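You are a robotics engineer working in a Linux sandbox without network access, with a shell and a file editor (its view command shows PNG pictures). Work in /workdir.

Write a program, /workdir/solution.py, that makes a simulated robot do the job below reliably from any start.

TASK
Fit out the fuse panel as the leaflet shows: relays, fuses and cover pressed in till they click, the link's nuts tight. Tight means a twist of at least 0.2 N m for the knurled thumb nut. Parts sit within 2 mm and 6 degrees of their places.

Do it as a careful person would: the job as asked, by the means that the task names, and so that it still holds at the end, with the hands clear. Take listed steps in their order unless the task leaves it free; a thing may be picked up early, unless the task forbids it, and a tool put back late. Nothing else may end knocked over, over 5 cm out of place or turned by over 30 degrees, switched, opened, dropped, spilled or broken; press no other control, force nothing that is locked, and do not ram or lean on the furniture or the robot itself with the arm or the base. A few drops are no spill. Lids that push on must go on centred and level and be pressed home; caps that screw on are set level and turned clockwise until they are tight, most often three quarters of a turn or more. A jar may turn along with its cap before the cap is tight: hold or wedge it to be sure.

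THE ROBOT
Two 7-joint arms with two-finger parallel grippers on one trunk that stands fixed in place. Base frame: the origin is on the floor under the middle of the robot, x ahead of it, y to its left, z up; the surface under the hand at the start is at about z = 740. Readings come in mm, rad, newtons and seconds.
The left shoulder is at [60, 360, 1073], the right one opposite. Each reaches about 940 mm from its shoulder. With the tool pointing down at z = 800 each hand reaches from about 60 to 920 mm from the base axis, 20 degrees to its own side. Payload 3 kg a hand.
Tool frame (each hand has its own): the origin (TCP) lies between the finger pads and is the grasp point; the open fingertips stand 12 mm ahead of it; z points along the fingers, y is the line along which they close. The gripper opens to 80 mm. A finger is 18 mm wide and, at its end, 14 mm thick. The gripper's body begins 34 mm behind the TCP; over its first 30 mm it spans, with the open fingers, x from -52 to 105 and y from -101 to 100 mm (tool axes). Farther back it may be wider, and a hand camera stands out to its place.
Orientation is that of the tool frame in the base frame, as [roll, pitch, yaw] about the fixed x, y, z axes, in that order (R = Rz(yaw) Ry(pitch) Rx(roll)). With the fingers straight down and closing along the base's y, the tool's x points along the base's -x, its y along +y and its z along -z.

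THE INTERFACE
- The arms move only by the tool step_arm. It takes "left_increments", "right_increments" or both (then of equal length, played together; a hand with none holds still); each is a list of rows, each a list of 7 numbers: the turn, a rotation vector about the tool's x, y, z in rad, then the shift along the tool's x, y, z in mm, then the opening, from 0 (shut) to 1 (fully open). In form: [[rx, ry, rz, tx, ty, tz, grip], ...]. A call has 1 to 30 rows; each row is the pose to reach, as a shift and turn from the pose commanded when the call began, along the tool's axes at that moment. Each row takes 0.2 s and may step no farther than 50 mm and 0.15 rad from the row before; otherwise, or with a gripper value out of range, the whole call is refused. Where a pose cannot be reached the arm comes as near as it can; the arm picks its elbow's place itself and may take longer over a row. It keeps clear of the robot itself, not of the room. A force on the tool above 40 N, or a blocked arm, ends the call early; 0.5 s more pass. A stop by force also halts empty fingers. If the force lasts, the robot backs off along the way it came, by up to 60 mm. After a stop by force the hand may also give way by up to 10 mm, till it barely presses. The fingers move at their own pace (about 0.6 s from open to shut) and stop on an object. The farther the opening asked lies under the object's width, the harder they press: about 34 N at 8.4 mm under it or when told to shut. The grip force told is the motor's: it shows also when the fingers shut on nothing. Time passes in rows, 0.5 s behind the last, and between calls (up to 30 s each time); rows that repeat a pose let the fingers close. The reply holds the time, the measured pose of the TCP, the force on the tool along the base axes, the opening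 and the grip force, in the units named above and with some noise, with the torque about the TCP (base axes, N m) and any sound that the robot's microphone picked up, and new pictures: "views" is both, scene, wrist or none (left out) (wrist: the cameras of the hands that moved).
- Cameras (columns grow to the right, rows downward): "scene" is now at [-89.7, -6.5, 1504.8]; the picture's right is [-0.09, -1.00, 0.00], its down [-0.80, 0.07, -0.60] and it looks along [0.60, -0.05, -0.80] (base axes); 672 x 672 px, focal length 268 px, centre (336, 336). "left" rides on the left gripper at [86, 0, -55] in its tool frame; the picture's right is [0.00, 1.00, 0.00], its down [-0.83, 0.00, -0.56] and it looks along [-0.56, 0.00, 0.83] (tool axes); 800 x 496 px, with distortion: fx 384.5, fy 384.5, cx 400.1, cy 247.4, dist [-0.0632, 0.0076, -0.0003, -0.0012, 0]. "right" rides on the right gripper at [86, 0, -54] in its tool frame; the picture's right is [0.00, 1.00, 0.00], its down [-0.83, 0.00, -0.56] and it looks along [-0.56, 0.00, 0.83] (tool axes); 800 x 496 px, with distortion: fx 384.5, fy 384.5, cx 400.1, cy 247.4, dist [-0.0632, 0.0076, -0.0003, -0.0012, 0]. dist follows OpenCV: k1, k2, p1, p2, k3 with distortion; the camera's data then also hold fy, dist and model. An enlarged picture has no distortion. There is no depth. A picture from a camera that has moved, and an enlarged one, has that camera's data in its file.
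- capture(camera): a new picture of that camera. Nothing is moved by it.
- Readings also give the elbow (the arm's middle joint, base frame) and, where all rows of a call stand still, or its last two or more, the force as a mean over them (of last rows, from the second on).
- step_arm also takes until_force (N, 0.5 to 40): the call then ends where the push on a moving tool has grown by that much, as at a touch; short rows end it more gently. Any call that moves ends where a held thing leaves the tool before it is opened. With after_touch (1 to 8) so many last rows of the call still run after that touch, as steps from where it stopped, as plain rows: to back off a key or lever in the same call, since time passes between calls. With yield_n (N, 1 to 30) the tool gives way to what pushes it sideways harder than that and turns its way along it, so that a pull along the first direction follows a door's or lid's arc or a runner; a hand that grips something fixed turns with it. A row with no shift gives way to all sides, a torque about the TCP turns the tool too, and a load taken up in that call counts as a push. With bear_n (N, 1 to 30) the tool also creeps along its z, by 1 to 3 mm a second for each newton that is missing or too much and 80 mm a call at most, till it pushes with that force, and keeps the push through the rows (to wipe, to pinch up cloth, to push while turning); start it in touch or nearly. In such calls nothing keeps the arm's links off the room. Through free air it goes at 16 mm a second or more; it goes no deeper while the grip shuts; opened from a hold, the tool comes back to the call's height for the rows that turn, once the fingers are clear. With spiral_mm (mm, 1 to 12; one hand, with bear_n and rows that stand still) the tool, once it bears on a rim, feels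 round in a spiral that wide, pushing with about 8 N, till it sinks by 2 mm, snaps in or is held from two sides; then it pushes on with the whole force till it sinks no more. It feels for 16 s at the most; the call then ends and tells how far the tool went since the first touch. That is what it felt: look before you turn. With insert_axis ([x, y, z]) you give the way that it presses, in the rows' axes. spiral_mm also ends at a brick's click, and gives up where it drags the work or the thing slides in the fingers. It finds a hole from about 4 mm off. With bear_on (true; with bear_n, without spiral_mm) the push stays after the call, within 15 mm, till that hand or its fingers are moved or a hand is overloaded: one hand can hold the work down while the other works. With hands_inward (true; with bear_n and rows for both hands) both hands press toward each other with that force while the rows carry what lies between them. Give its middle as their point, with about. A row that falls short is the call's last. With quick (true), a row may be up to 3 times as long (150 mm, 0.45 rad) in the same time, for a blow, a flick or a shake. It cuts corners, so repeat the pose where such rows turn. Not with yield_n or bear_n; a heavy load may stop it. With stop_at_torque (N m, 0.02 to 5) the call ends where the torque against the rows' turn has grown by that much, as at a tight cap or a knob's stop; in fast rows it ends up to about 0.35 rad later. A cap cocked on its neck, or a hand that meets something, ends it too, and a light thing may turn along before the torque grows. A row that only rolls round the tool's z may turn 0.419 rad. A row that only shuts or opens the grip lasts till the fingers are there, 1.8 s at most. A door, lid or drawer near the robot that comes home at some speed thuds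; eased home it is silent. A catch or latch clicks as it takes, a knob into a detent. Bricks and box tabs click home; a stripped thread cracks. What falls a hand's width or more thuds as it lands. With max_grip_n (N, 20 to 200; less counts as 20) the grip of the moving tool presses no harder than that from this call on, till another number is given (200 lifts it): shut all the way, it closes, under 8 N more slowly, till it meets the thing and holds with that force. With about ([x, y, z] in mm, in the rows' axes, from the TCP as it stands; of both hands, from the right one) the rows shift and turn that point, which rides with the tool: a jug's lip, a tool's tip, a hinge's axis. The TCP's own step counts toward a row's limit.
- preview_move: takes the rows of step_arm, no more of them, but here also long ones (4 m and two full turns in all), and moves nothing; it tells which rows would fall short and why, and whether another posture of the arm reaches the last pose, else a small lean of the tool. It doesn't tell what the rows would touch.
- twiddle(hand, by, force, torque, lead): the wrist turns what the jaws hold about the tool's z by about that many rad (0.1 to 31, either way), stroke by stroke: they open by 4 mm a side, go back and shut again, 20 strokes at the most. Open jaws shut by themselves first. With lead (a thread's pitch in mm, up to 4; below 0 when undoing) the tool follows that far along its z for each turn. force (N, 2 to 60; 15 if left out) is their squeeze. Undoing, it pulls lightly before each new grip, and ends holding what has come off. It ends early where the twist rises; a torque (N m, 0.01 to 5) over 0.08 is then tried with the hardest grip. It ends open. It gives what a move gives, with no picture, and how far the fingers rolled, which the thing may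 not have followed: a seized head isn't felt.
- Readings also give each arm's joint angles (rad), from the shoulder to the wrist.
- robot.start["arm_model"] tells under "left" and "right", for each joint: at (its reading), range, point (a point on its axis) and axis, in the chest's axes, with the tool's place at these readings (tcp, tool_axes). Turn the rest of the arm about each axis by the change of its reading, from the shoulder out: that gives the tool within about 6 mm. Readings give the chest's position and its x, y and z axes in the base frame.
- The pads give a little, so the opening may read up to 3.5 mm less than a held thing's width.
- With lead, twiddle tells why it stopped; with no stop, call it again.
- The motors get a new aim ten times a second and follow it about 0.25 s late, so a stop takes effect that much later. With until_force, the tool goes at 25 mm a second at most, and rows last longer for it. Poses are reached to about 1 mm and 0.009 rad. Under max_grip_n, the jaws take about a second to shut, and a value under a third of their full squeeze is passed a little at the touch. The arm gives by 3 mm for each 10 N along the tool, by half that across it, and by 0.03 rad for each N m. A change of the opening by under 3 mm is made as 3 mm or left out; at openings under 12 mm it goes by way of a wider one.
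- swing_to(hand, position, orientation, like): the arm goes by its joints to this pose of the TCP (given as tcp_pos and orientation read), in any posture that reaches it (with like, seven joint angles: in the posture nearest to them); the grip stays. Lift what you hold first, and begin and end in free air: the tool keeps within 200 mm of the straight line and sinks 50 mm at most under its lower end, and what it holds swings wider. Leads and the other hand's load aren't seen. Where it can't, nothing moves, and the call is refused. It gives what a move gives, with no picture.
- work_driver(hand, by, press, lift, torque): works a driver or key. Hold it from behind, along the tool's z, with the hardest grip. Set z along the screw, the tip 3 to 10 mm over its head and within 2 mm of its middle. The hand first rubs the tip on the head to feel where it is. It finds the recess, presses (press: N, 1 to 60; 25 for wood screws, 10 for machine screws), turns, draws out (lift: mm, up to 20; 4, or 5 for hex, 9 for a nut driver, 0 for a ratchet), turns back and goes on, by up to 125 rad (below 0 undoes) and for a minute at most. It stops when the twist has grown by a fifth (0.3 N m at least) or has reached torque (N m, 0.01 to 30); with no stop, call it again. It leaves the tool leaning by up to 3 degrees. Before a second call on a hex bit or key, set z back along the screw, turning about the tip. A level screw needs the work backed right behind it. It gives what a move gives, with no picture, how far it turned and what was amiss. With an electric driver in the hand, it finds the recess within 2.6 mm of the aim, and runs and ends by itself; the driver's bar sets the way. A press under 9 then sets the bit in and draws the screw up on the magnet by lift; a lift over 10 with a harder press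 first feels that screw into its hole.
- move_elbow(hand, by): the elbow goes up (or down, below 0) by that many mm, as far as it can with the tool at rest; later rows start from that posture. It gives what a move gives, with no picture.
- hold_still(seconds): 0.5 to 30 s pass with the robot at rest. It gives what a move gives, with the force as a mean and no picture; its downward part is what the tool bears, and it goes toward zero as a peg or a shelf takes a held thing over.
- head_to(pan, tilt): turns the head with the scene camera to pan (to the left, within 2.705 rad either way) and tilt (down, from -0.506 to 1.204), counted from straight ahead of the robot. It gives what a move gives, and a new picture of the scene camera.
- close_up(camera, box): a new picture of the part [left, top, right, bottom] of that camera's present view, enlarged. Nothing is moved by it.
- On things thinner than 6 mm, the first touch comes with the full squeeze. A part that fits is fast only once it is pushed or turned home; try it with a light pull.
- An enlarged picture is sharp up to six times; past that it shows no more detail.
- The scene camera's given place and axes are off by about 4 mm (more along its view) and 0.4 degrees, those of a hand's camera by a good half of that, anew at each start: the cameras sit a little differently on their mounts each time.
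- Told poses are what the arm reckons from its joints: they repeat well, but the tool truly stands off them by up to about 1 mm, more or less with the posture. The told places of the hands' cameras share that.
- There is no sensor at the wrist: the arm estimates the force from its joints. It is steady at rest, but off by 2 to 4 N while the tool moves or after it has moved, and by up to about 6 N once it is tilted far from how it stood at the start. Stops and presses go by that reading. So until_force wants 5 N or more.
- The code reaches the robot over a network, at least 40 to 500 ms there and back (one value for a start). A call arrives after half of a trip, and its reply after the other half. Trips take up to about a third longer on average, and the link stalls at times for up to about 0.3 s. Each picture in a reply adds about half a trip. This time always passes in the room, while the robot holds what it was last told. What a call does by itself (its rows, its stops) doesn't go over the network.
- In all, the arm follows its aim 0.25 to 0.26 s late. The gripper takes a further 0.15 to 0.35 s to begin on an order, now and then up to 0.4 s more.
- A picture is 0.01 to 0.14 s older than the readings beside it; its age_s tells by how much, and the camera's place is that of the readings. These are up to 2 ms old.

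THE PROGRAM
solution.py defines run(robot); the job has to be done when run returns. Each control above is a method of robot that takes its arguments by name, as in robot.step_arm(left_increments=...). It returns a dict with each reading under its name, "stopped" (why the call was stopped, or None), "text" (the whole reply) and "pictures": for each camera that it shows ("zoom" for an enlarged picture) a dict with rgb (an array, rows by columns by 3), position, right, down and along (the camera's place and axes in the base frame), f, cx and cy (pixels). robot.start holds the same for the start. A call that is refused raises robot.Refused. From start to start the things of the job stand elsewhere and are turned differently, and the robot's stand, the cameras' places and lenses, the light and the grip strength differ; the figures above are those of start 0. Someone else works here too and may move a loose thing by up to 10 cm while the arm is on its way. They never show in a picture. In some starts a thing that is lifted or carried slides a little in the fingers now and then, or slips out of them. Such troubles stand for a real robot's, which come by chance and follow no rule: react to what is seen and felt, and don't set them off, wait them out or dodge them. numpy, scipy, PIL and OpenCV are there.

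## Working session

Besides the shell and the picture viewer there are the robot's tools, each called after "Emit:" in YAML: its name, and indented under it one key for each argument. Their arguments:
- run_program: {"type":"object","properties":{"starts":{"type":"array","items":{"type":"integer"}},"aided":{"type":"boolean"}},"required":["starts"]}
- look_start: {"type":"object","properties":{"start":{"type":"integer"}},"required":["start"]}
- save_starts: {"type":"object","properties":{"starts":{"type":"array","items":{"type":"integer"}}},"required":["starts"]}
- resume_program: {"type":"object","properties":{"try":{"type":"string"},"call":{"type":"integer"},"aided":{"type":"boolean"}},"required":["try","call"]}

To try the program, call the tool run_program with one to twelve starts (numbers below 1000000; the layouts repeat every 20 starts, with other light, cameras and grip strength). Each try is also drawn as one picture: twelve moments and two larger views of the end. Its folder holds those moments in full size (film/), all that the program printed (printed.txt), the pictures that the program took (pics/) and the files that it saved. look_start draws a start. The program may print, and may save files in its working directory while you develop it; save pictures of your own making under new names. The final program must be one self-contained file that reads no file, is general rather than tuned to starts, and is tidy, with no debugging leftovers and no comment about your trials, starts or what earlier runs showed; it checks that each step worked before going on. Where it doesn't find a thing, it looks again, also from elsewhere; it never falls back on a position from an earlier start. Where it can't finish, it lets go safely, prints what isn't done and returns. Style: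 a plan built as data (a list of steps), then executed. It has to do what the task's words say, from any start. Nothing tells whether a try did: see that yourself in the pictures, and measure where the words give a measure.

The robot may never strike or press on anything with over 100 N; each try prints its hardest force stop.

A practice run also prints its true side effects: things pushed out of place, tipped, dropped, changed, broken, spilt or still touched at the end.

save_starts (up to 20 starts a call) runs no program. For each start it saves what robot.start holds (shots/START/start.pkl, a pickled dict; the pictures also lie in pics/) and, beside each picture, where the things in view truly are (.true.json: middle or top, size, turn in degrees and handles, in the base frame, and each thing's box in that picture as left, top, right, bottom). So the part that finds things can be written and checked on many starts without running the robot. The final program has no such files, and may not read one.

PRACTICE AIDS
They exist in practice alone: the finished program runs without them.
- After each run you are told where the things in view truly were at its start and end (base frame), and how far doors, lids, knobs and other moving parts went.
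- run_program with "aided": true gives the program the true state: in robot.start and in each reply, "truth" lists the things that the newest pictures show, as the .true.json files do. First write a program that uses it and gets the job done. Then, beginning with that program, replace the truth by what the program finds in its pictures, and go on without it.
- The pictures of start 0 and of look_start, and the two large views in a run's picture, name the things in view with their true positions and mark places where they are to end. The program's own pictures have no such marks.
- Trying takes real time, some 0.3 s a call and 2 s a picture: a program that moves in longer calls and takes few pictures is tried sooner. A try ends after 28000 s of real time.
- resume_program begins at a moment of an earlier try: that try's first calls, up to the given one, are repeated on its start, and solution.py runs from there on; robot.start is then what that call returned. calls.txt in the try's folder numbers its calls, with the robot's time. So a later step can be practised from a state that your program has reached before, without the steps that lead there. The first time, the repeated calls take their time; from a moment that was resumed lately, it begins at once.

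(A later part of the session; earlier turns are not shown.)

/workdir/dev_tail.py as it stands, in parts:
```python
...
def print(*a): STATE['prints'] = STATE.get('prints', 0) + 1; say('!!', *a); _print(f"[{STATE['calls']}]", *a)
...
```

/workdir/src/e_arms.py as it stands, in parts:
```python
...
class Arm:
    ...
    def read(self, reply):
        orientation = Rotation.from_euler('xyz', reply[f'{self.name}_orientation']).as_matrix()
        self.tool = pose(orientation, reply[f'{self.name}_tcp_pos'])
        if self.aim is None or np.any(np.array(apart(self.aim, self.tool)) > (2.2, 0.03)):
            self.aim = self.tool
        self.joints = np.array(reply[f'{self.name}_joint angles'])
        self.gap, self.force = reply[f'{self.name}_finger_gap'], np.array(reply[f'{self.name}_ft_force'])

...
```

```bash
cd /workdir && cat src/c_vision.py src/c_vision2.py
```

```text
# ---------------------------------------------------------------- pictures and model fitting

class Lens:
    """What has been learnt about one camera: its true seat on the mount and its colour cast."""

    def __init__(self):
        self.error = np.eye(4)
        self.balance = None

    def learn_cast(self, pictures):
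        """Take the pale parts of these pictures, which are mostly bench, for neutral."""
        rgb = np.concatenate([picture.rgb[::8, ::8].reshape(-1, 3) for picture in pictures]).astype(np.float32) + 1
        mix = rgb / rgb.mean(1, keepdims=True)
        pale = (np.ptp(mix, axis=1) < 0.25) & (rgb.mean(1) > 0.6 * np.median(rgb)) & (rgb.max(1) < 250)
        self.balance = 1 / np.median(mix[pale], axis=0) if pale.any() else np.ones(3, np.float32)


def told_pose(data):
    u, _, v = np.linalg.svd(np.c_[data['right'], data['down'], data['along']])
    return pose(u @ v, data['position'])


def project(camera, f, centre, points):
    """Pixels and depths of points for a pinhole camera with this pose."""
    local = (points - camera[:3, 3]) @ camera[:3, :3]
    depth = np.maximum(local[..., 2], 1e-3)
    return centre + f * local[..., :2] / depth[..., None], depth


def ramp(value, low, high):
    return np.clip((value - low) / (high - low), 0, 1)


class Picture:
    """An undistorted picture, its camera, and the parts of the robot that stood in its view."""

    def __init__(self, data, lens, robot_boxes, tool=None):
        self.rgb, self.lens, self.robot_boxes, self.tool = data['rgb'], lens, robot_boxes, tool
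        self.told = told_pose(data)
        self.f, self.centre = data['f'], np.array([data['cx'], data['cy']])
        self.size = np.array(self.rgb.shape[1::-1])
        self.cache = {}

    @property
    def pose(self):
        return self.told @ self.lens.error

    def project(self, points):
        return project(self.pose, self.f, self.centre, points)

    def inside(self, pixels, border=0.0):
        within = (pixels > border) & (pixels < self.size - 1 - border)
        return within[..., 0] & within[..., 1]

    def shows(self, point, border=10.0):
        return self.inside(self.project(point)[0], border)

    def free_of(self, boxes):
        """A mask that is empty where the robot or these boxes appear."""
        mask = np.full(self.rgb.shape[:2], 255, np.uint8)
        pixels, depth = self.project((boxes + self.robot_boxes).corners().reshape(-1, 8, 3))
        for corners in pixels[depth.min(1) > 5]:
            cv2.fillConvexPoly(mask, cv2.convexHull(corners.clip(-9999, 9999).astype(np.int32)), 0)
        return mask

    def cached(self, key, make):
        if key not in self.cache:
            self.cache[key] = make()
        return self.cache[key]

    def tone(self, blur):
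        """Colours with the dark ones spread out, smoothed by `blur` pixels."""
        return self.cached(('tone', blur), lambda: cv2.GaussianBlur(TONE_CURVE[self.rgb], (0, 0), blur))

    def grain(self, blur):
        def make():
            rows = self.tone(blur)[::4]
            return np.median(length(shares(rows[:, 2::4]) - shares(rows[:, :-2:4])))
        return self.cached(('grain', blur), make)

    def colours(self):
        """Hue in steps of two degrees, saturation, and brightness against that of the surroundings, all in bytes."""
        rgb = cv2.GaussianBlur(shares(self.rgb), (0, 0), 1.0) * self.lens.balance
        hue, saturation, value = cv2.split(cv2.cvtColor(rgb, cv2.COLOR_RGB2HSV))
        small = cv2.resize(value, None, fx=0.125, fy=0.125, interpolation=cv2.INTER_AREA)
        bright = np.maximum(small, np.percentile(small, 45))
        around = cv2.resize(cv2.GaussianBlur(bright, (0, 0), 14), tuple(self.size))
        return [cv2.convertScaleAbs(x) for x in (hue / 2, 255 * saturation, 128 * value / around)]

    def likeness(self, colour):
        """For each pixel, how much it looks like this colour."""
        if self.cache.get('colour') != colour:
            centre, width, saturations, values = COLOURS[colour]
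            levels = np.arange(256)
            tables = [ramp(np.abs((2 * levels - centre + 180) % 360 - 180), width + 5, width)]
            tables += [np.minimum(ramp(x, a, b), ramp(x, d, c))
                       for x, (a, b, c, d) in ((levels / 255, saturations), (levels / 128, values))]
            a, b, c = (cv2.LUT(x, table.astype(np.float32)) for x, table in zip(self.cached('colours', self.colours), tables))
            self.cache.update(colour=colour, likeness=cv2.convertScaleAbs(a * b * c, alpha=255))
        return self.cache['likeness']


TONE_CURVE = (65535 * (np.arange(256) / 255) ** 0.6).astype(np.uint16)
# Hue and its half width; then where saturation and brightness begin to fit, fit, cease to fit and no longer do.
COLOURS = {
    'green': (130, 25, (0.08, 0.25, 8, 9), (0.15, 0.3, 8, 9)),
    'yellow': (53, 10, (0.25, 0.5, 8, 9), (0.25, 0.5, 8, 9)),
    'orange': (23, 7, (0.45, 0.65, 8, 9), (0.25, 0.5, 8, 9)),
    'red': (2, 9, (0.25, 0.45, 8, 9), (0.15, 0.3, 8, 9)),
    'blue': (220, 14, (0.15, 0.35, 8, 9), (0.1, 0.2, 8, 9)),
    'black': (0, 180, (-2, -1, 0.35, 0.5), (-2, -1, 0.36, 0.52)),
    'grey': (0, 180, (-2, -1, 0.12, 0.25), (0.15, 0.28, 0.88, 1.02)),
    'wood': (34, 8, (0.15, 0.3, 0.6, 0.7), (0.3, 0.5, 8, 9)),
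}


def shares(image):
    """An image's whole numbers as values from 0 to 1."""
    return image * np.float32(1 / np.iinfo(image.dtype).max)


def sample(image, pixels):
    """Bilinear values of an image, from 0 to 1, at pixels (..., 2)."""
    flat = pixels.reshape(-1, 2)
    padded = np.zeros((len(flat) // 1024 * 1024 + 1024, 2), np.float32)
    padded[:len(flat)] = flat
    out = cv2.remap(image, padded.reshape(-1, 1024, 2), None, cv2.INTER_LINEAR, borderMode=cv2.BORDER_REPLICATE)
    return shares(out.reshape((-1,) + image.shape[2:])[:len(flat)].reshape(pixels.shape[:-1] + image.shape[2:]))


Outline = namedtuple('Outline', 'which points pixels normals depth weight rim tinted')


def outline(shape, poses, picture, screens, every=1):
    """The edge points of a shape (or every so many), at each of several poses, that the picture should show."""
    eye = picture.pose[:3, 3]
    eyes = apply(inverse(poses), eye[None])[:, 0]
    sight = unit(eyes[:, None] - shape.points)
    a, b = dot(sight, shape.first), dot(sight, shape.second)
    rim = (a > 0) != (b > 0)
    weight = np.where(rim, 1.0, shape.crease * (np.minimum(a, b) > 0.12))
    weight = weight * np.sqrt(1 - np.minimum(dot(sight, shape.tangents) ** 2, 1))
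    which, k = np.nonzero((weight > 0.15) & (np.arange(len(shape.points)) % every == 0))
    rim, weight = rim[which, k], weight[which, k]
    corner = shape.first[k] + shape.second[k]
    out = unit(np.cross(shape.tangents[k], sight[which, k]))
    out *= np.where(dot(out, corner) < 0, -1, 1)[:, None]
    local = shape.points[k] + shape.radius[k, None] * np.where(rim[:, None], out, unit(corner))
    points = np.einsum('nij,nj->ni', poses[which, :3, :3], local) + poses[which, :3, 3]
    pixels, depth = picture.project(points)
    keep = picture.inside(pixels, 5)
    keep[keep] = ~shape.opaque.hide(local[keep], eyes[which[keep]])
    screens = screens + picture.robot_boxes
    near = screens.grown(shape.size + 1).each_hides(poses[:, :3, 3], eye).any(0)
    keep[keep] = ~screens[near].hide(points[keep], eye)
    along = np.einsum('nij,nj->ni', poses[which, :3, :3], shape.tangents[k])
    outward = np.einsum('nij,nj->ni', poses[which, :3, :3], out)
    normals = unit(picture.project(points + 0.1 * along)[0] - pixels)[:, ::-1] * (1, -1)
    normals *= np.where(dot(picture.project(points + 0.1 * outward)[0] - pixels, normals) < 0, -1, 1)[:, None]
    return Outline(*(x[keep] for x in (which, points, pixels, normals, depth, weight, rim, shape.tinted[k])))


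def nearest_edges(picture, line, offsets, window, colour):
    """Search across each outline point for the picture's edge: how far off (pixels) and how clear it is."""
    reach = max(2.0, window * picture.f / np.median(line.depth))
    step = max(0.5, reach / 8)
    blur = 0.8 if step < 1.2 else 1.5 if step < 2.5 else 3.0
    span = max(1, int(round(0.9 / step)))
    count = int(np.ceil(reach / step)) + span + 1
    steps = np.arange(-count, count + 1) * step
    normals = line.normals.astype(np.float32)[:, None]
    across = np.float32(line.pixels + offsets)[:, None] + normals * np.float32(steps)[:, None]
    along = normals[..., ::-1] * np.float32([2.2 * blur, -2.2 * blur])
    abreast = (-0.5, 0.5) if window >= 3 else (-1, 0, 1)
    profile = sum(sample(picture.tone(blur), across + k * along) for k in abreast) / len(abreast)
    slope = length(profile[:, 2 * span:] - profile[:, :-2 * span])
    steps = steps[span + 1:-span - 1]
    before, middle, after = slope[:, :-2], slope[:, 1:-1], slope[:, 2:]
    floor = 0.008 + 1.5 * picture.grain(blur)
    clear = middle ** 2 / (middle ** 2 + floor ** 2) * (middle > before) * (middle >= after)
    if colour is not None:
        like = picture.likeness(colour)
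        depth = normals * np.float32(2.5 + 1.2 * step)
        centres = across[:, span + 1:-span - 1]
        within, beyond = sample(like, centres - depth), sample(like, centres + depth)
        fits = np.where(line.rim[:, None], within * (1 - 0.6 * beyond), np.maximum(within, beyond))
        clear = clear * np.where(line.tinted[:, None], 0.45 + 0.55 * fits, 1 - 0.5 * np.minimum(within, beyond))
    best = (clear * middle ** 0.3 * np.exp(-0.5 * (steps / (0.6 * reach)) ** 2)).argmax(1)
    a, b, c, clear = (x[np.arange(len(best)), best] for x in (before, middle, after, clear))
    return steps[best] + step * np.clip(0.5 * (a - c) / np.minimum(a - 2 * b + c, -1e-9), -1, 1), clear, reach


def edge_rates(picture, line, origins):
    """How many pixels each outline point moves across its edge for a shift of it, and for a turn about an origin."""
    slant = (line.pixels - picture.centre) / picture.f
    rates = np.c_[line.normals, -dot(line.normals, slant)] * (picture.f / line.depth)[:, None]
    rates = rates @ picture.pose[:3, :3].T
    return np.c_[rates, np.cross(line.points - origins, rates)]


Fit = namedtuple('Fit', 'pose support evidence amount')
FREE = (30, 30, 30, 1, 1, 1)
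FLAT = (30, 30, 0.02, 1e-4, 1e-4, 1)
COARSE, FINE = (4, 4, 3, 2, 1.5, 1, 0.7, 0.5), (1.5, 1, 0.7, 0.5, 0.35)


def fit(shape, guesses, pictures, screens=Boxes(), colour=None, windows=COARSE, freedom=FREE, axes=np.eye(3),
        slop=0.5):
    """Pull each guessed pose onto the pictures' edges; returns the fits, the best first.

    `freedom` is how far a pose may stray along and about `axes`. Every picture may sit
    `slop` mm off, since the arm's idea of its pose changes with its posture.
    A fit's amount is how much of its edges should show, its support the share of them
    that was found, and its evidence what speaks for it less what speaks against it.
    """
    poses = np.reshape(guesses, (-1, 4, 4)).copy()
    n, size = len(poses), 6 + 2 * len(pictures)
    state = np.zeros((n, size))
    spread = np.r_[freedom, [slop] * (size - 6)]
    for window in tuple(windows) + (None,):
        normal, pull = np.tile(np.diag(spread ** -2.0), (n, 1, 1)), -state / spread ** 2
        found, total = np.zeros(n), np.zeros(n)
        for index, picture in enumerate(pictures):
            line = outline(shape, poses, picture, screens, 2 if (window or 0) >= 3 and n > 8 else 1)
            if not len(line.which):
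                continue
            scale = picture.f / np.median(line.depth)
            columns = np.r_[:6, 6 + 2 * index, 7 + 2 * index]
            off, clear, reach = nearest_edges(picture, line, state[line.which][:, columns[6:]] * scale,
                                              window or 0.5, colour)
            tolerance = max(0.9, 0.3 * scale)
            found += np.bincount(line.which, line.weight * clear * np.exp(-0.5 * (off / tolerance) ** 2), n)
            total += np.bincount(line.which, line.weight, n)
            rates = edge_rates(picture, line, poses[line.which, :3, 3])
            rates = np.c_[rates[:, :3] @ axes, rates[:, 3:] @ axes, line.normals * scale]
            weight = line.weight * clear / (1 + (off / (0.35 * reach)) ** 2) / (0.5 + 0.2 * reach) ** 2
            bounds = np.searchsorted(line.which, np.arange(n + 1))
            for k in range(n):
                rows = slice(bounds[k], bounds[k + 1])
                weighted = rates[rows].T * weight[rows]
                normal[k][np.ix_(columns, columns)] += weighted @ rates[rows]
                pull[k, columns] += weighted @ off[rows]
        if window is not None:
            damping = np.diag(np.r_[[1 / window ** 2] * 3, [(shape.size / 2 / window) ** 2] * 3, np.zeros(size - 6)])
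            change = np.linalg.solve(normal + 0.5 * damping, pull[..., None])[..., 0]
            state += change
            poses[:, :3, 3] += change[:, :3] @ axes.T
            poses[:, :3, :3] = Rotation.from_rotvec(change[:, 3:6] @ axes.T).as_matrix() @ poses[:, :3, :3]
    fits = [Fit(p, f / (t + 5), f - 0.35 * t, t) for p, f, t in zip(poses, found, total)]
    return sorted(fits, key=lambda one: -one.evidence)


CELL = 2.5


Patches = namedtuple('Patches', 'picture like free')


def patches(pictures, colour, known=Boxes(), outlined=False):
    """Where the pictures show a colour, known things apart; `outlined` leaves out shadows, which have no sharp rim."""
    found = []
    for picture in pictures:
        like, free = picture.likeness(colour), picture.free_of(known)
        if outlined:
            tone = cv2.GaussianBlur(shares(picture.tone(0.8)) @ np.full(3, 1 / 3, np.float32), (0, 0), 0.9)
            detail = np.abs(tone - cv2.GaussianBlur(tone, (0, 0), 1.5))
            sharp = cv2.erode((detail > 0.003 + 3 * np.median(detail[::3, ::3])) * free, np.ones((2, 2)))
            reach = 14 * picture.f / max(100, (picture.pose[2, 3] - BENCH_HEIGHT) / 0.85)
            outside = cv2.distanceTransform((sharp == 0).astype(np.uint8), cv2.DIST_L2, 5) > reach
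            like = like * (cv2.distanceTransform((~outside).astype(np.uint8), cv2.DIST_L2, 5) > reach)
        found.append(Patches(picture, like, free))
    return found


def top_view(views, frame, area, height):
    """A level map of how much each place looks like the patches' colour, and of how well it was seen at all."""
    xs, ys = (np.arange(low, high, CELL) for low, high in area)
    grid = apply(frame, np.stack(np.broadcast_arrays(xs[:, None], ys, height), -1).reshape(-1, 3))
    like, seen = np.zeros((2, len(grid)), np.float32)
    for view in views:
        pixels = view.picture.project(grid)[0]
        within = view.picture.inside(pixels)
        weight = sample(view.free, pixels[within])
        like[within] += weight * sample(view.like, pixels[within])
        seen[within] += weight
    often = np.minimum(seen / min(2, len(views)), 1) ** 2
    return (like / (seen + 0.05)).reshape(len(xs), -1), often.reshape(len(xs), -1)


def mean_over(patch, image):
    return cv2.filter2D(image, -1, (patch / patch.sum()).astype(np.float32), borderType=cv2.BORDER_CONSTANT)


def places(views, footprint, frame, area, heights, yaws=(0.0,), count=4, rim=14.0):
    """Where a patch with this footprint stands out from its surroundings: (score, pose), best first."""
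    size = np.linalg.norm(footprint.corners()[:, :2], axis=1).max()
    steps = np.arange(-int((size + rim) / CELL), int((size + rim) / CELL) + 1) * CELL
    around = np.stack(np.broadcast_arrays(steps[:, None], steps, 0.0), -1)
    flat = Boxes(pose(footprint.poses[:, :3, :3], footprint.poses[:, :3, 3] * (1, 1, 0)), footprint.halves)
    outside = [flat.at(turn(yaw * Z)).distance(around) for yaw in yaws]
    scores = []
    for height in heights:
        like, seen = top_view(views, frame, area, height)
        for distance in outside:
            within, beyond = distance <= 0, (distance > 0.5 * rim) & (distance < rim)
            scores.append(mean_over(within, like * seen) / (mean_over(within, seen) + 0.2)
                          - (mean_over(beyond, like * seen) + 0.05) / (mean_over(beyond, seen) + 0.1))
    which, best = np.argmax(scores, axis=0), np.max(scores, axis=0)
    found = []
    for _ in range(count):
        i, j = np.unravel_index(best.argmax(), best.shape)
        level, yaw = divmod(which[i, j], len(yaws))
        spot = shift(area[0][0] + i * CELL, area[1][0] + j * CELL, heights[level])
        found.append((best[i, j], frame @ spot @ turn(yaws[yaw] * Z)))
        cv2.circle(best, (int(j), int(i)), int(max(22, 0.3 * size) / CELL), -1.0, -1)
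    return found


# ---------------------------------------------------------------- recognising the parts

def directions(count):
    """Unit vectors spread evenly over the sphere."""
    heights, angles = np.linspace(-1, 1, 2 * count + 1)[1::2], np.arange(count) * 2.399963
    return np.c_[np.sqrt(1 - heights ** 2) * np.cos(angles), np.sqrt(1 - heights ** 2) * np.sin(angles), heights]


def turn_onto(a, b):
    """The shortest turn that takes one direction to another."""
    axis = np.cross(a, b)
    axis = unit(axis) if np.linalg.norm(axis) > 1e-6 else unit(np.cross(a, [0.6, 0.8, 0.001]))
    return turn(axis * np.arccos(np.clip(np.dot(unit(a), unit(b)), -1, 1)))


def attitudes(ups, yaws, span=2 * PI):
    """Orientations that bring each of these directions of a part upward, at evenly spread headings."""
    return [turn(k * span / yaws * Z) @ turn_onto(unit(np.array(up, float)), Z) for up in ups for k in range(yaws)]


DICE = np.random.default_rng(0)
CUBE_TURNS = pose(Rotation.create_group('O').as_matrix())


def centre_of(views, spot, radius):
    """The point near a spot on which the pictures' patches agree."""
    steps = np.linspace(-1, 1, 21)
    disc = np.array([p for p in itertools.product(steps, steps) if np.hypot(*p) <= 1])
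    for _ in range(4):
        normal, pull = 0.02 * np.eye(3), 0.02 * spot
        for picture, likeness, _ in views:
            pixel, depth = picture.project(spot)
            pixels = pixel + disc * radius * picture.f / depth
            like = sample(likeness, pixels) * picture.inside(pixels)
            slant = (like @ pixels / (like.sum() + 1e-6) - picture.centre) / picture.f
            ray = unit(picture.pose[:3, :3] @ np.r_[slant, 1])
            across = (np.eye(3) - np.outer(ray, ray)) * like.mean() * picture.inside(pixels).mean() ** 6 * 4
            normal, pull = normal + across, pull + across @ picture.pose[:3, 3]
        spot = np.linalg.solve(normal, pull)
    return spot


def colour_share(kind, colour, place, pictures, screens):
    """How much of a part's body shows its colour in the pictures."""
    points = apply(place, np.array(list(itertools.product((-0.6, 0, 0.6), repeat=3))) * kind.body)
    likes = []
    for picture in pictures:
        pixels = picture.project(points)[0]
        seen = picture.inside(pixels) & ~(screens + picture.robot_boxes).hide(points, picture.pose[:3, 3])
        likes += list(sample(picture.likeness(colour), pixels[seen]))
    return np.sum(likes) / (len(likes) + 3)


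def has_colour(kind, colour, place, pictures, screens):
    """The black relay is told from the grey one by its uppermost face, which is not in the shade."""
    if kind is not RELAY_KIND or colour not in ('black', 'grey'):
        return colour_share(kind, colour, place, pictures, screens) > 0.25
    up = np.argmax(np.abs(place[2, :3]))
    face = np.insert(list(itertools.product(np.linspace(-0.8, 0.8, 7), repeat=2)), up, np.sign(place[2, up]), axis=1)
    points, shades = apply(place, face * kind.body), []
    for picture in pictures:
        pixels = picture.project(points)[0]
        seen = picture.inside(pixels) & ~(screens + picture.robot_boxes).hide(points, picture.pose[:3, 3])
        shades += list(2 * sample(picture.cached('colours', picture.colours)[2], pixels[seen]))
    return len(shades) > 0 and (np.percentile(shades, 40) < 0.53) == (colour == 'black')


def distinct(fits, count):
    kept = []
    for one in fits:
        if len(kept) < count and all(np.any(np.array(apart(one.pose, other.pose)) > (3, 0.2)) for other in kept):
            kept.append(one)
    return kept


def shaken(shape, p, by, count):
    """Poses strewn round this one by about `by` mm."""
    sixes = DICE.normal(size=(count, 6)) * by * np.repeat([1, min(0.08, 2 / shape.size)], 3)
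    return [shift(*six[:3]) @ p @ turn(six[3:]) for six in sixes]


def height_over(ground, shape, poses):
    return ground.distance(apply(poses, shape.solid.corners())).min(-1)


def recognise(kind, colour, spot, pictures, screens, ground):
    """The pose in which a part of this kind best explains the pictures round a spot."""
    guesses = [shift(*spot) @ attitude for attitude in kind.attitudes]
    lifted = [shift(*DICE.normal(0, 2.5, 2), 12) @ p for p in guesses]
    guesses += [raised(p, -above) for p, above in zip(lifted, height_over(ground, kind.shape, np.array(lifted)))]
    fits = fit(kind.shape, guesses, pictures, screens, colour, windows=(8, 6, 5, 4, 3))
    fits = fit(kind.shape, [one.pose for one in distinct(fits, 20)], pictures, screens, colour)
    for attempt in range(4):
        guesses = [one.pose @ other_way for one in distinct(fits, 2) for other_way in kind.lookalikes]
        guesses += [p for one in distinct(fits, 4) for p in [one.pose] + shaken(kind.shape, one.pose, 2.5, 8)]
        fits = fit(kind.shape, guesses, pictures, screens, colour, windows=COARSE[2:])
        sunk = -height_over(ground, kind.shape, np.array([one.pose for one in fits]))
        fits = [fits[k] for k in np.argsort([-one.evidence for one in fits] * (1 - ramp(sunk, 4, 9)))]
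        if not 0.3 + 0.08 * attempt < fits[0].support < 0.75 - 0.04 * attempt:
            break
    return fits[0]


def lid_places(pictures, half_x, half_y, frame, area, height, known, count=5):
    """Where the pictures show the four edges of a level rectangle: (score, pose), best first."""
    xs, ys = (np.arange(low, high, 1.0) for low, high in area)
    grid = apply(frame, np.stack(np.broadcast_arrays(xs[:, None], ys, height), -1).reshape(-1, 3))
    views = []
    for picture in pictures:
        pixels = picture.project(grid)[0].reshape(len(xs), -1, 2)
        seen = sample(picture.free_of(known), pixels) * picture.inside(pixels, 6)
        tone = sample(picture.tone(1.5), pixels)
        slopes = [cv2.Sobel(tone, -1, *d) / 8 for d in ((0, 1), (1, 0))]
        views.append((seen.astype(np.float32), *((a * b).sum(-1) for a, b in itertools.combinations_with_replacement(slopes, 2))))
    seen = sum(view[0] for view in views)
    yaws, scores = np.arange(0, PI, 0.04), []
    reach = int(np.hypot(half_x, half_y) / 2) + 2
    for yaw in yaws:
        sides = []
        for angle, offset, half in ((yaw, half_x, half_y), (yaw + PI / 2, half_y, half_x)):
            c, s = np.cos(angle), np.sin(angle)
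            edge = 0
            for weight, xx, xy, yy in views:
                across = np.float32(c * c) * xx + np.float32(2 * c * s) * xy + np.float32(s * s) * yy
                clear = np.maximum(5 * across - 4 * (xx + yy), 0) / (xx + yy + np.float32(0.006 ** 2))
                edge = edge + weight * cv2.dilate(clear, np.ones((3, 3)))
            edge = cv2.resize(edge / (seen + 0.5), None, fx=0.5, fy=0.5, interpolation=cv2.INTER_AREA)
            for side in (offset, -offset):
                steps = np.linspace(-half, half, 150)[:, None] * (-s, c) + side * np.array([c, s])
                kernel = np.zeros((2 * reach + 1,) * 2, np.float32)
                np.add.at(kernel, tuple((steps / 2 + reach).round().astype(int).T), 1 / 150)
                sides.append(cv2.filter2D(edge, -1, kernel, borderType=cv2.BORDER_CONSTANT))
        scores.append(np.prod(np.array(sides) + 0.1, axis=0) ** 0.25 - 0.1)
    which, best = np.argmax(scores, axis=0), np.max(scores, axis=0)
    found = []
    for _ in range(count):
        i, j = np.unravel_index(best.argmax(), best.shape)
        spot = shift(xs[0] + 2 * i + 0.5, ys[0] + 2 * j + 0.5, height)
        found.append((best[i, j], frame @ spot @ turn(yaws[which[i, j]] * Z)))
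        cv2.circle(best, (int(j), int(i)), 4, -1.0, -1)
    return found
```

```bash
cd /workdir && cat > lint.py <<'E'
import ast,re,glob
src=''.join(open(f).read() for f in sorted(glob.glob('src/*.py')))
t=ast.parse(src)
names=set()
for n in ast.walk(t):
    if isinstance(n,(ast.FunctionDef,ast.ClassDef)): names.add(n.name)
    if isinstance(n,ast.Attribute) and isinstance(n.ctx,ast.Store): names.add(n.attr)
    if isinstance(n,ast.Name) and isinstance(n.ctx,ast.Store): names.add(n.id)
    if isinstance(n,ast.arg): names.add(n.arg)
loads=[n.id for n in ast.walk(t) if isinstance(n,ast.Name) and isinstance(n.ctx,ast.Load)]+[n.attr for n in ast.walk(t) if isinstance(n,ast.Attribute) and isinstance(n.ctx,ast.Load)]
print('unused',sorted(n for n in names if n not in loads and not n.startswith('_')))
for fn in ast.walk(t):
    if isinstance(fn,ast.FunctionDef):
        used={n.id for n in ast.walk(fn) if isinstance(n,ast.Name) and isinstance(n.ctx,ast.Load)}
        st={n.id for n in ast.walk(fn) if isinstance(n,ast.Name) and isinstance(n.ctx,ast.Store)}|{a.arg for a in fn.args.args}
        u=[x for x in st-used if x not in('_','self')]
        if u: print(fn.name,u)
for f in sorted(glob.glob('src/*.py')):
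    for i,l in enumerate(open(f),1):
        if len(l.rstrip())>120: print(f[4:],i,len(l.rstrip()),l.strip()[:60])
E
python3 lint.py; python3 -m pyflakes --version
```

```text
unused ['blend', 'directions', 'flange', 'run']
press ['seat']
settle ['seat']
__init__ ['flange']
c_vision.py 98 126 a, b, c = (cv2.LUT(x, table.astype(np.float32)) for x, table
c_vision2.py 114 130 views.append((seen.astype(np.float32), *((a * b).sum(-1) for
d_chain.py 56 121 return self.span - np.hypot(length(shoulder[..., :2]) - leng
e_arms.py 191 122 for z, yaw in ((900, 0), (960, 1.5), (960, -1.5), (1040, 0))
e_arms.py 220 125 aims = np.array([backed(self.tool, STANDOFF)] + [shift(*(STA
e_arms.py 282 122 """Push straight down, giving way sideways; beyond what the 
f_kinds.py 11 123 xs, zs = ((np.arange(n) + 0.5 - n / 2) * 2 * half / n for ha
g_cell.py 169 125 centre, screens = centre_of([view for view in views if view.
g_look.py 36 121 """Find the panel, the leaflet, the rack, the board and the 
h_grasp.py 100 122 cost = np.minimum(self.fitting(arm, handle, grips).min(1), s
h_grasp.py 201 121 return min((grasps[0] for _, grasps in lines if grasps[0].co
i_handle.py 14 123 fits += fit(shape, [expected] + [one.pose for one in fits], 
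i_handle.py 132 131 poses = (shift(*(spots[best] + (drop - foot) * Z).T)[:, None
j_fit.py 95 128 start = np.array([as_six(inverse(arm.tool) @ nut @ turn(-0.1
j_fit.py 138 124 seen = fit(shape, [raised(part.pose, z) for z in (0, 2.5, 5,
k_plan.py 57 128 parts = [part for part in parts if PANEL.solid[:1].grown((0,
k_plan.py 60 125 if not job.returns and np.any((length(offsets[:, :2, 3]) < 2
python3.13: No module named pyflakes
```

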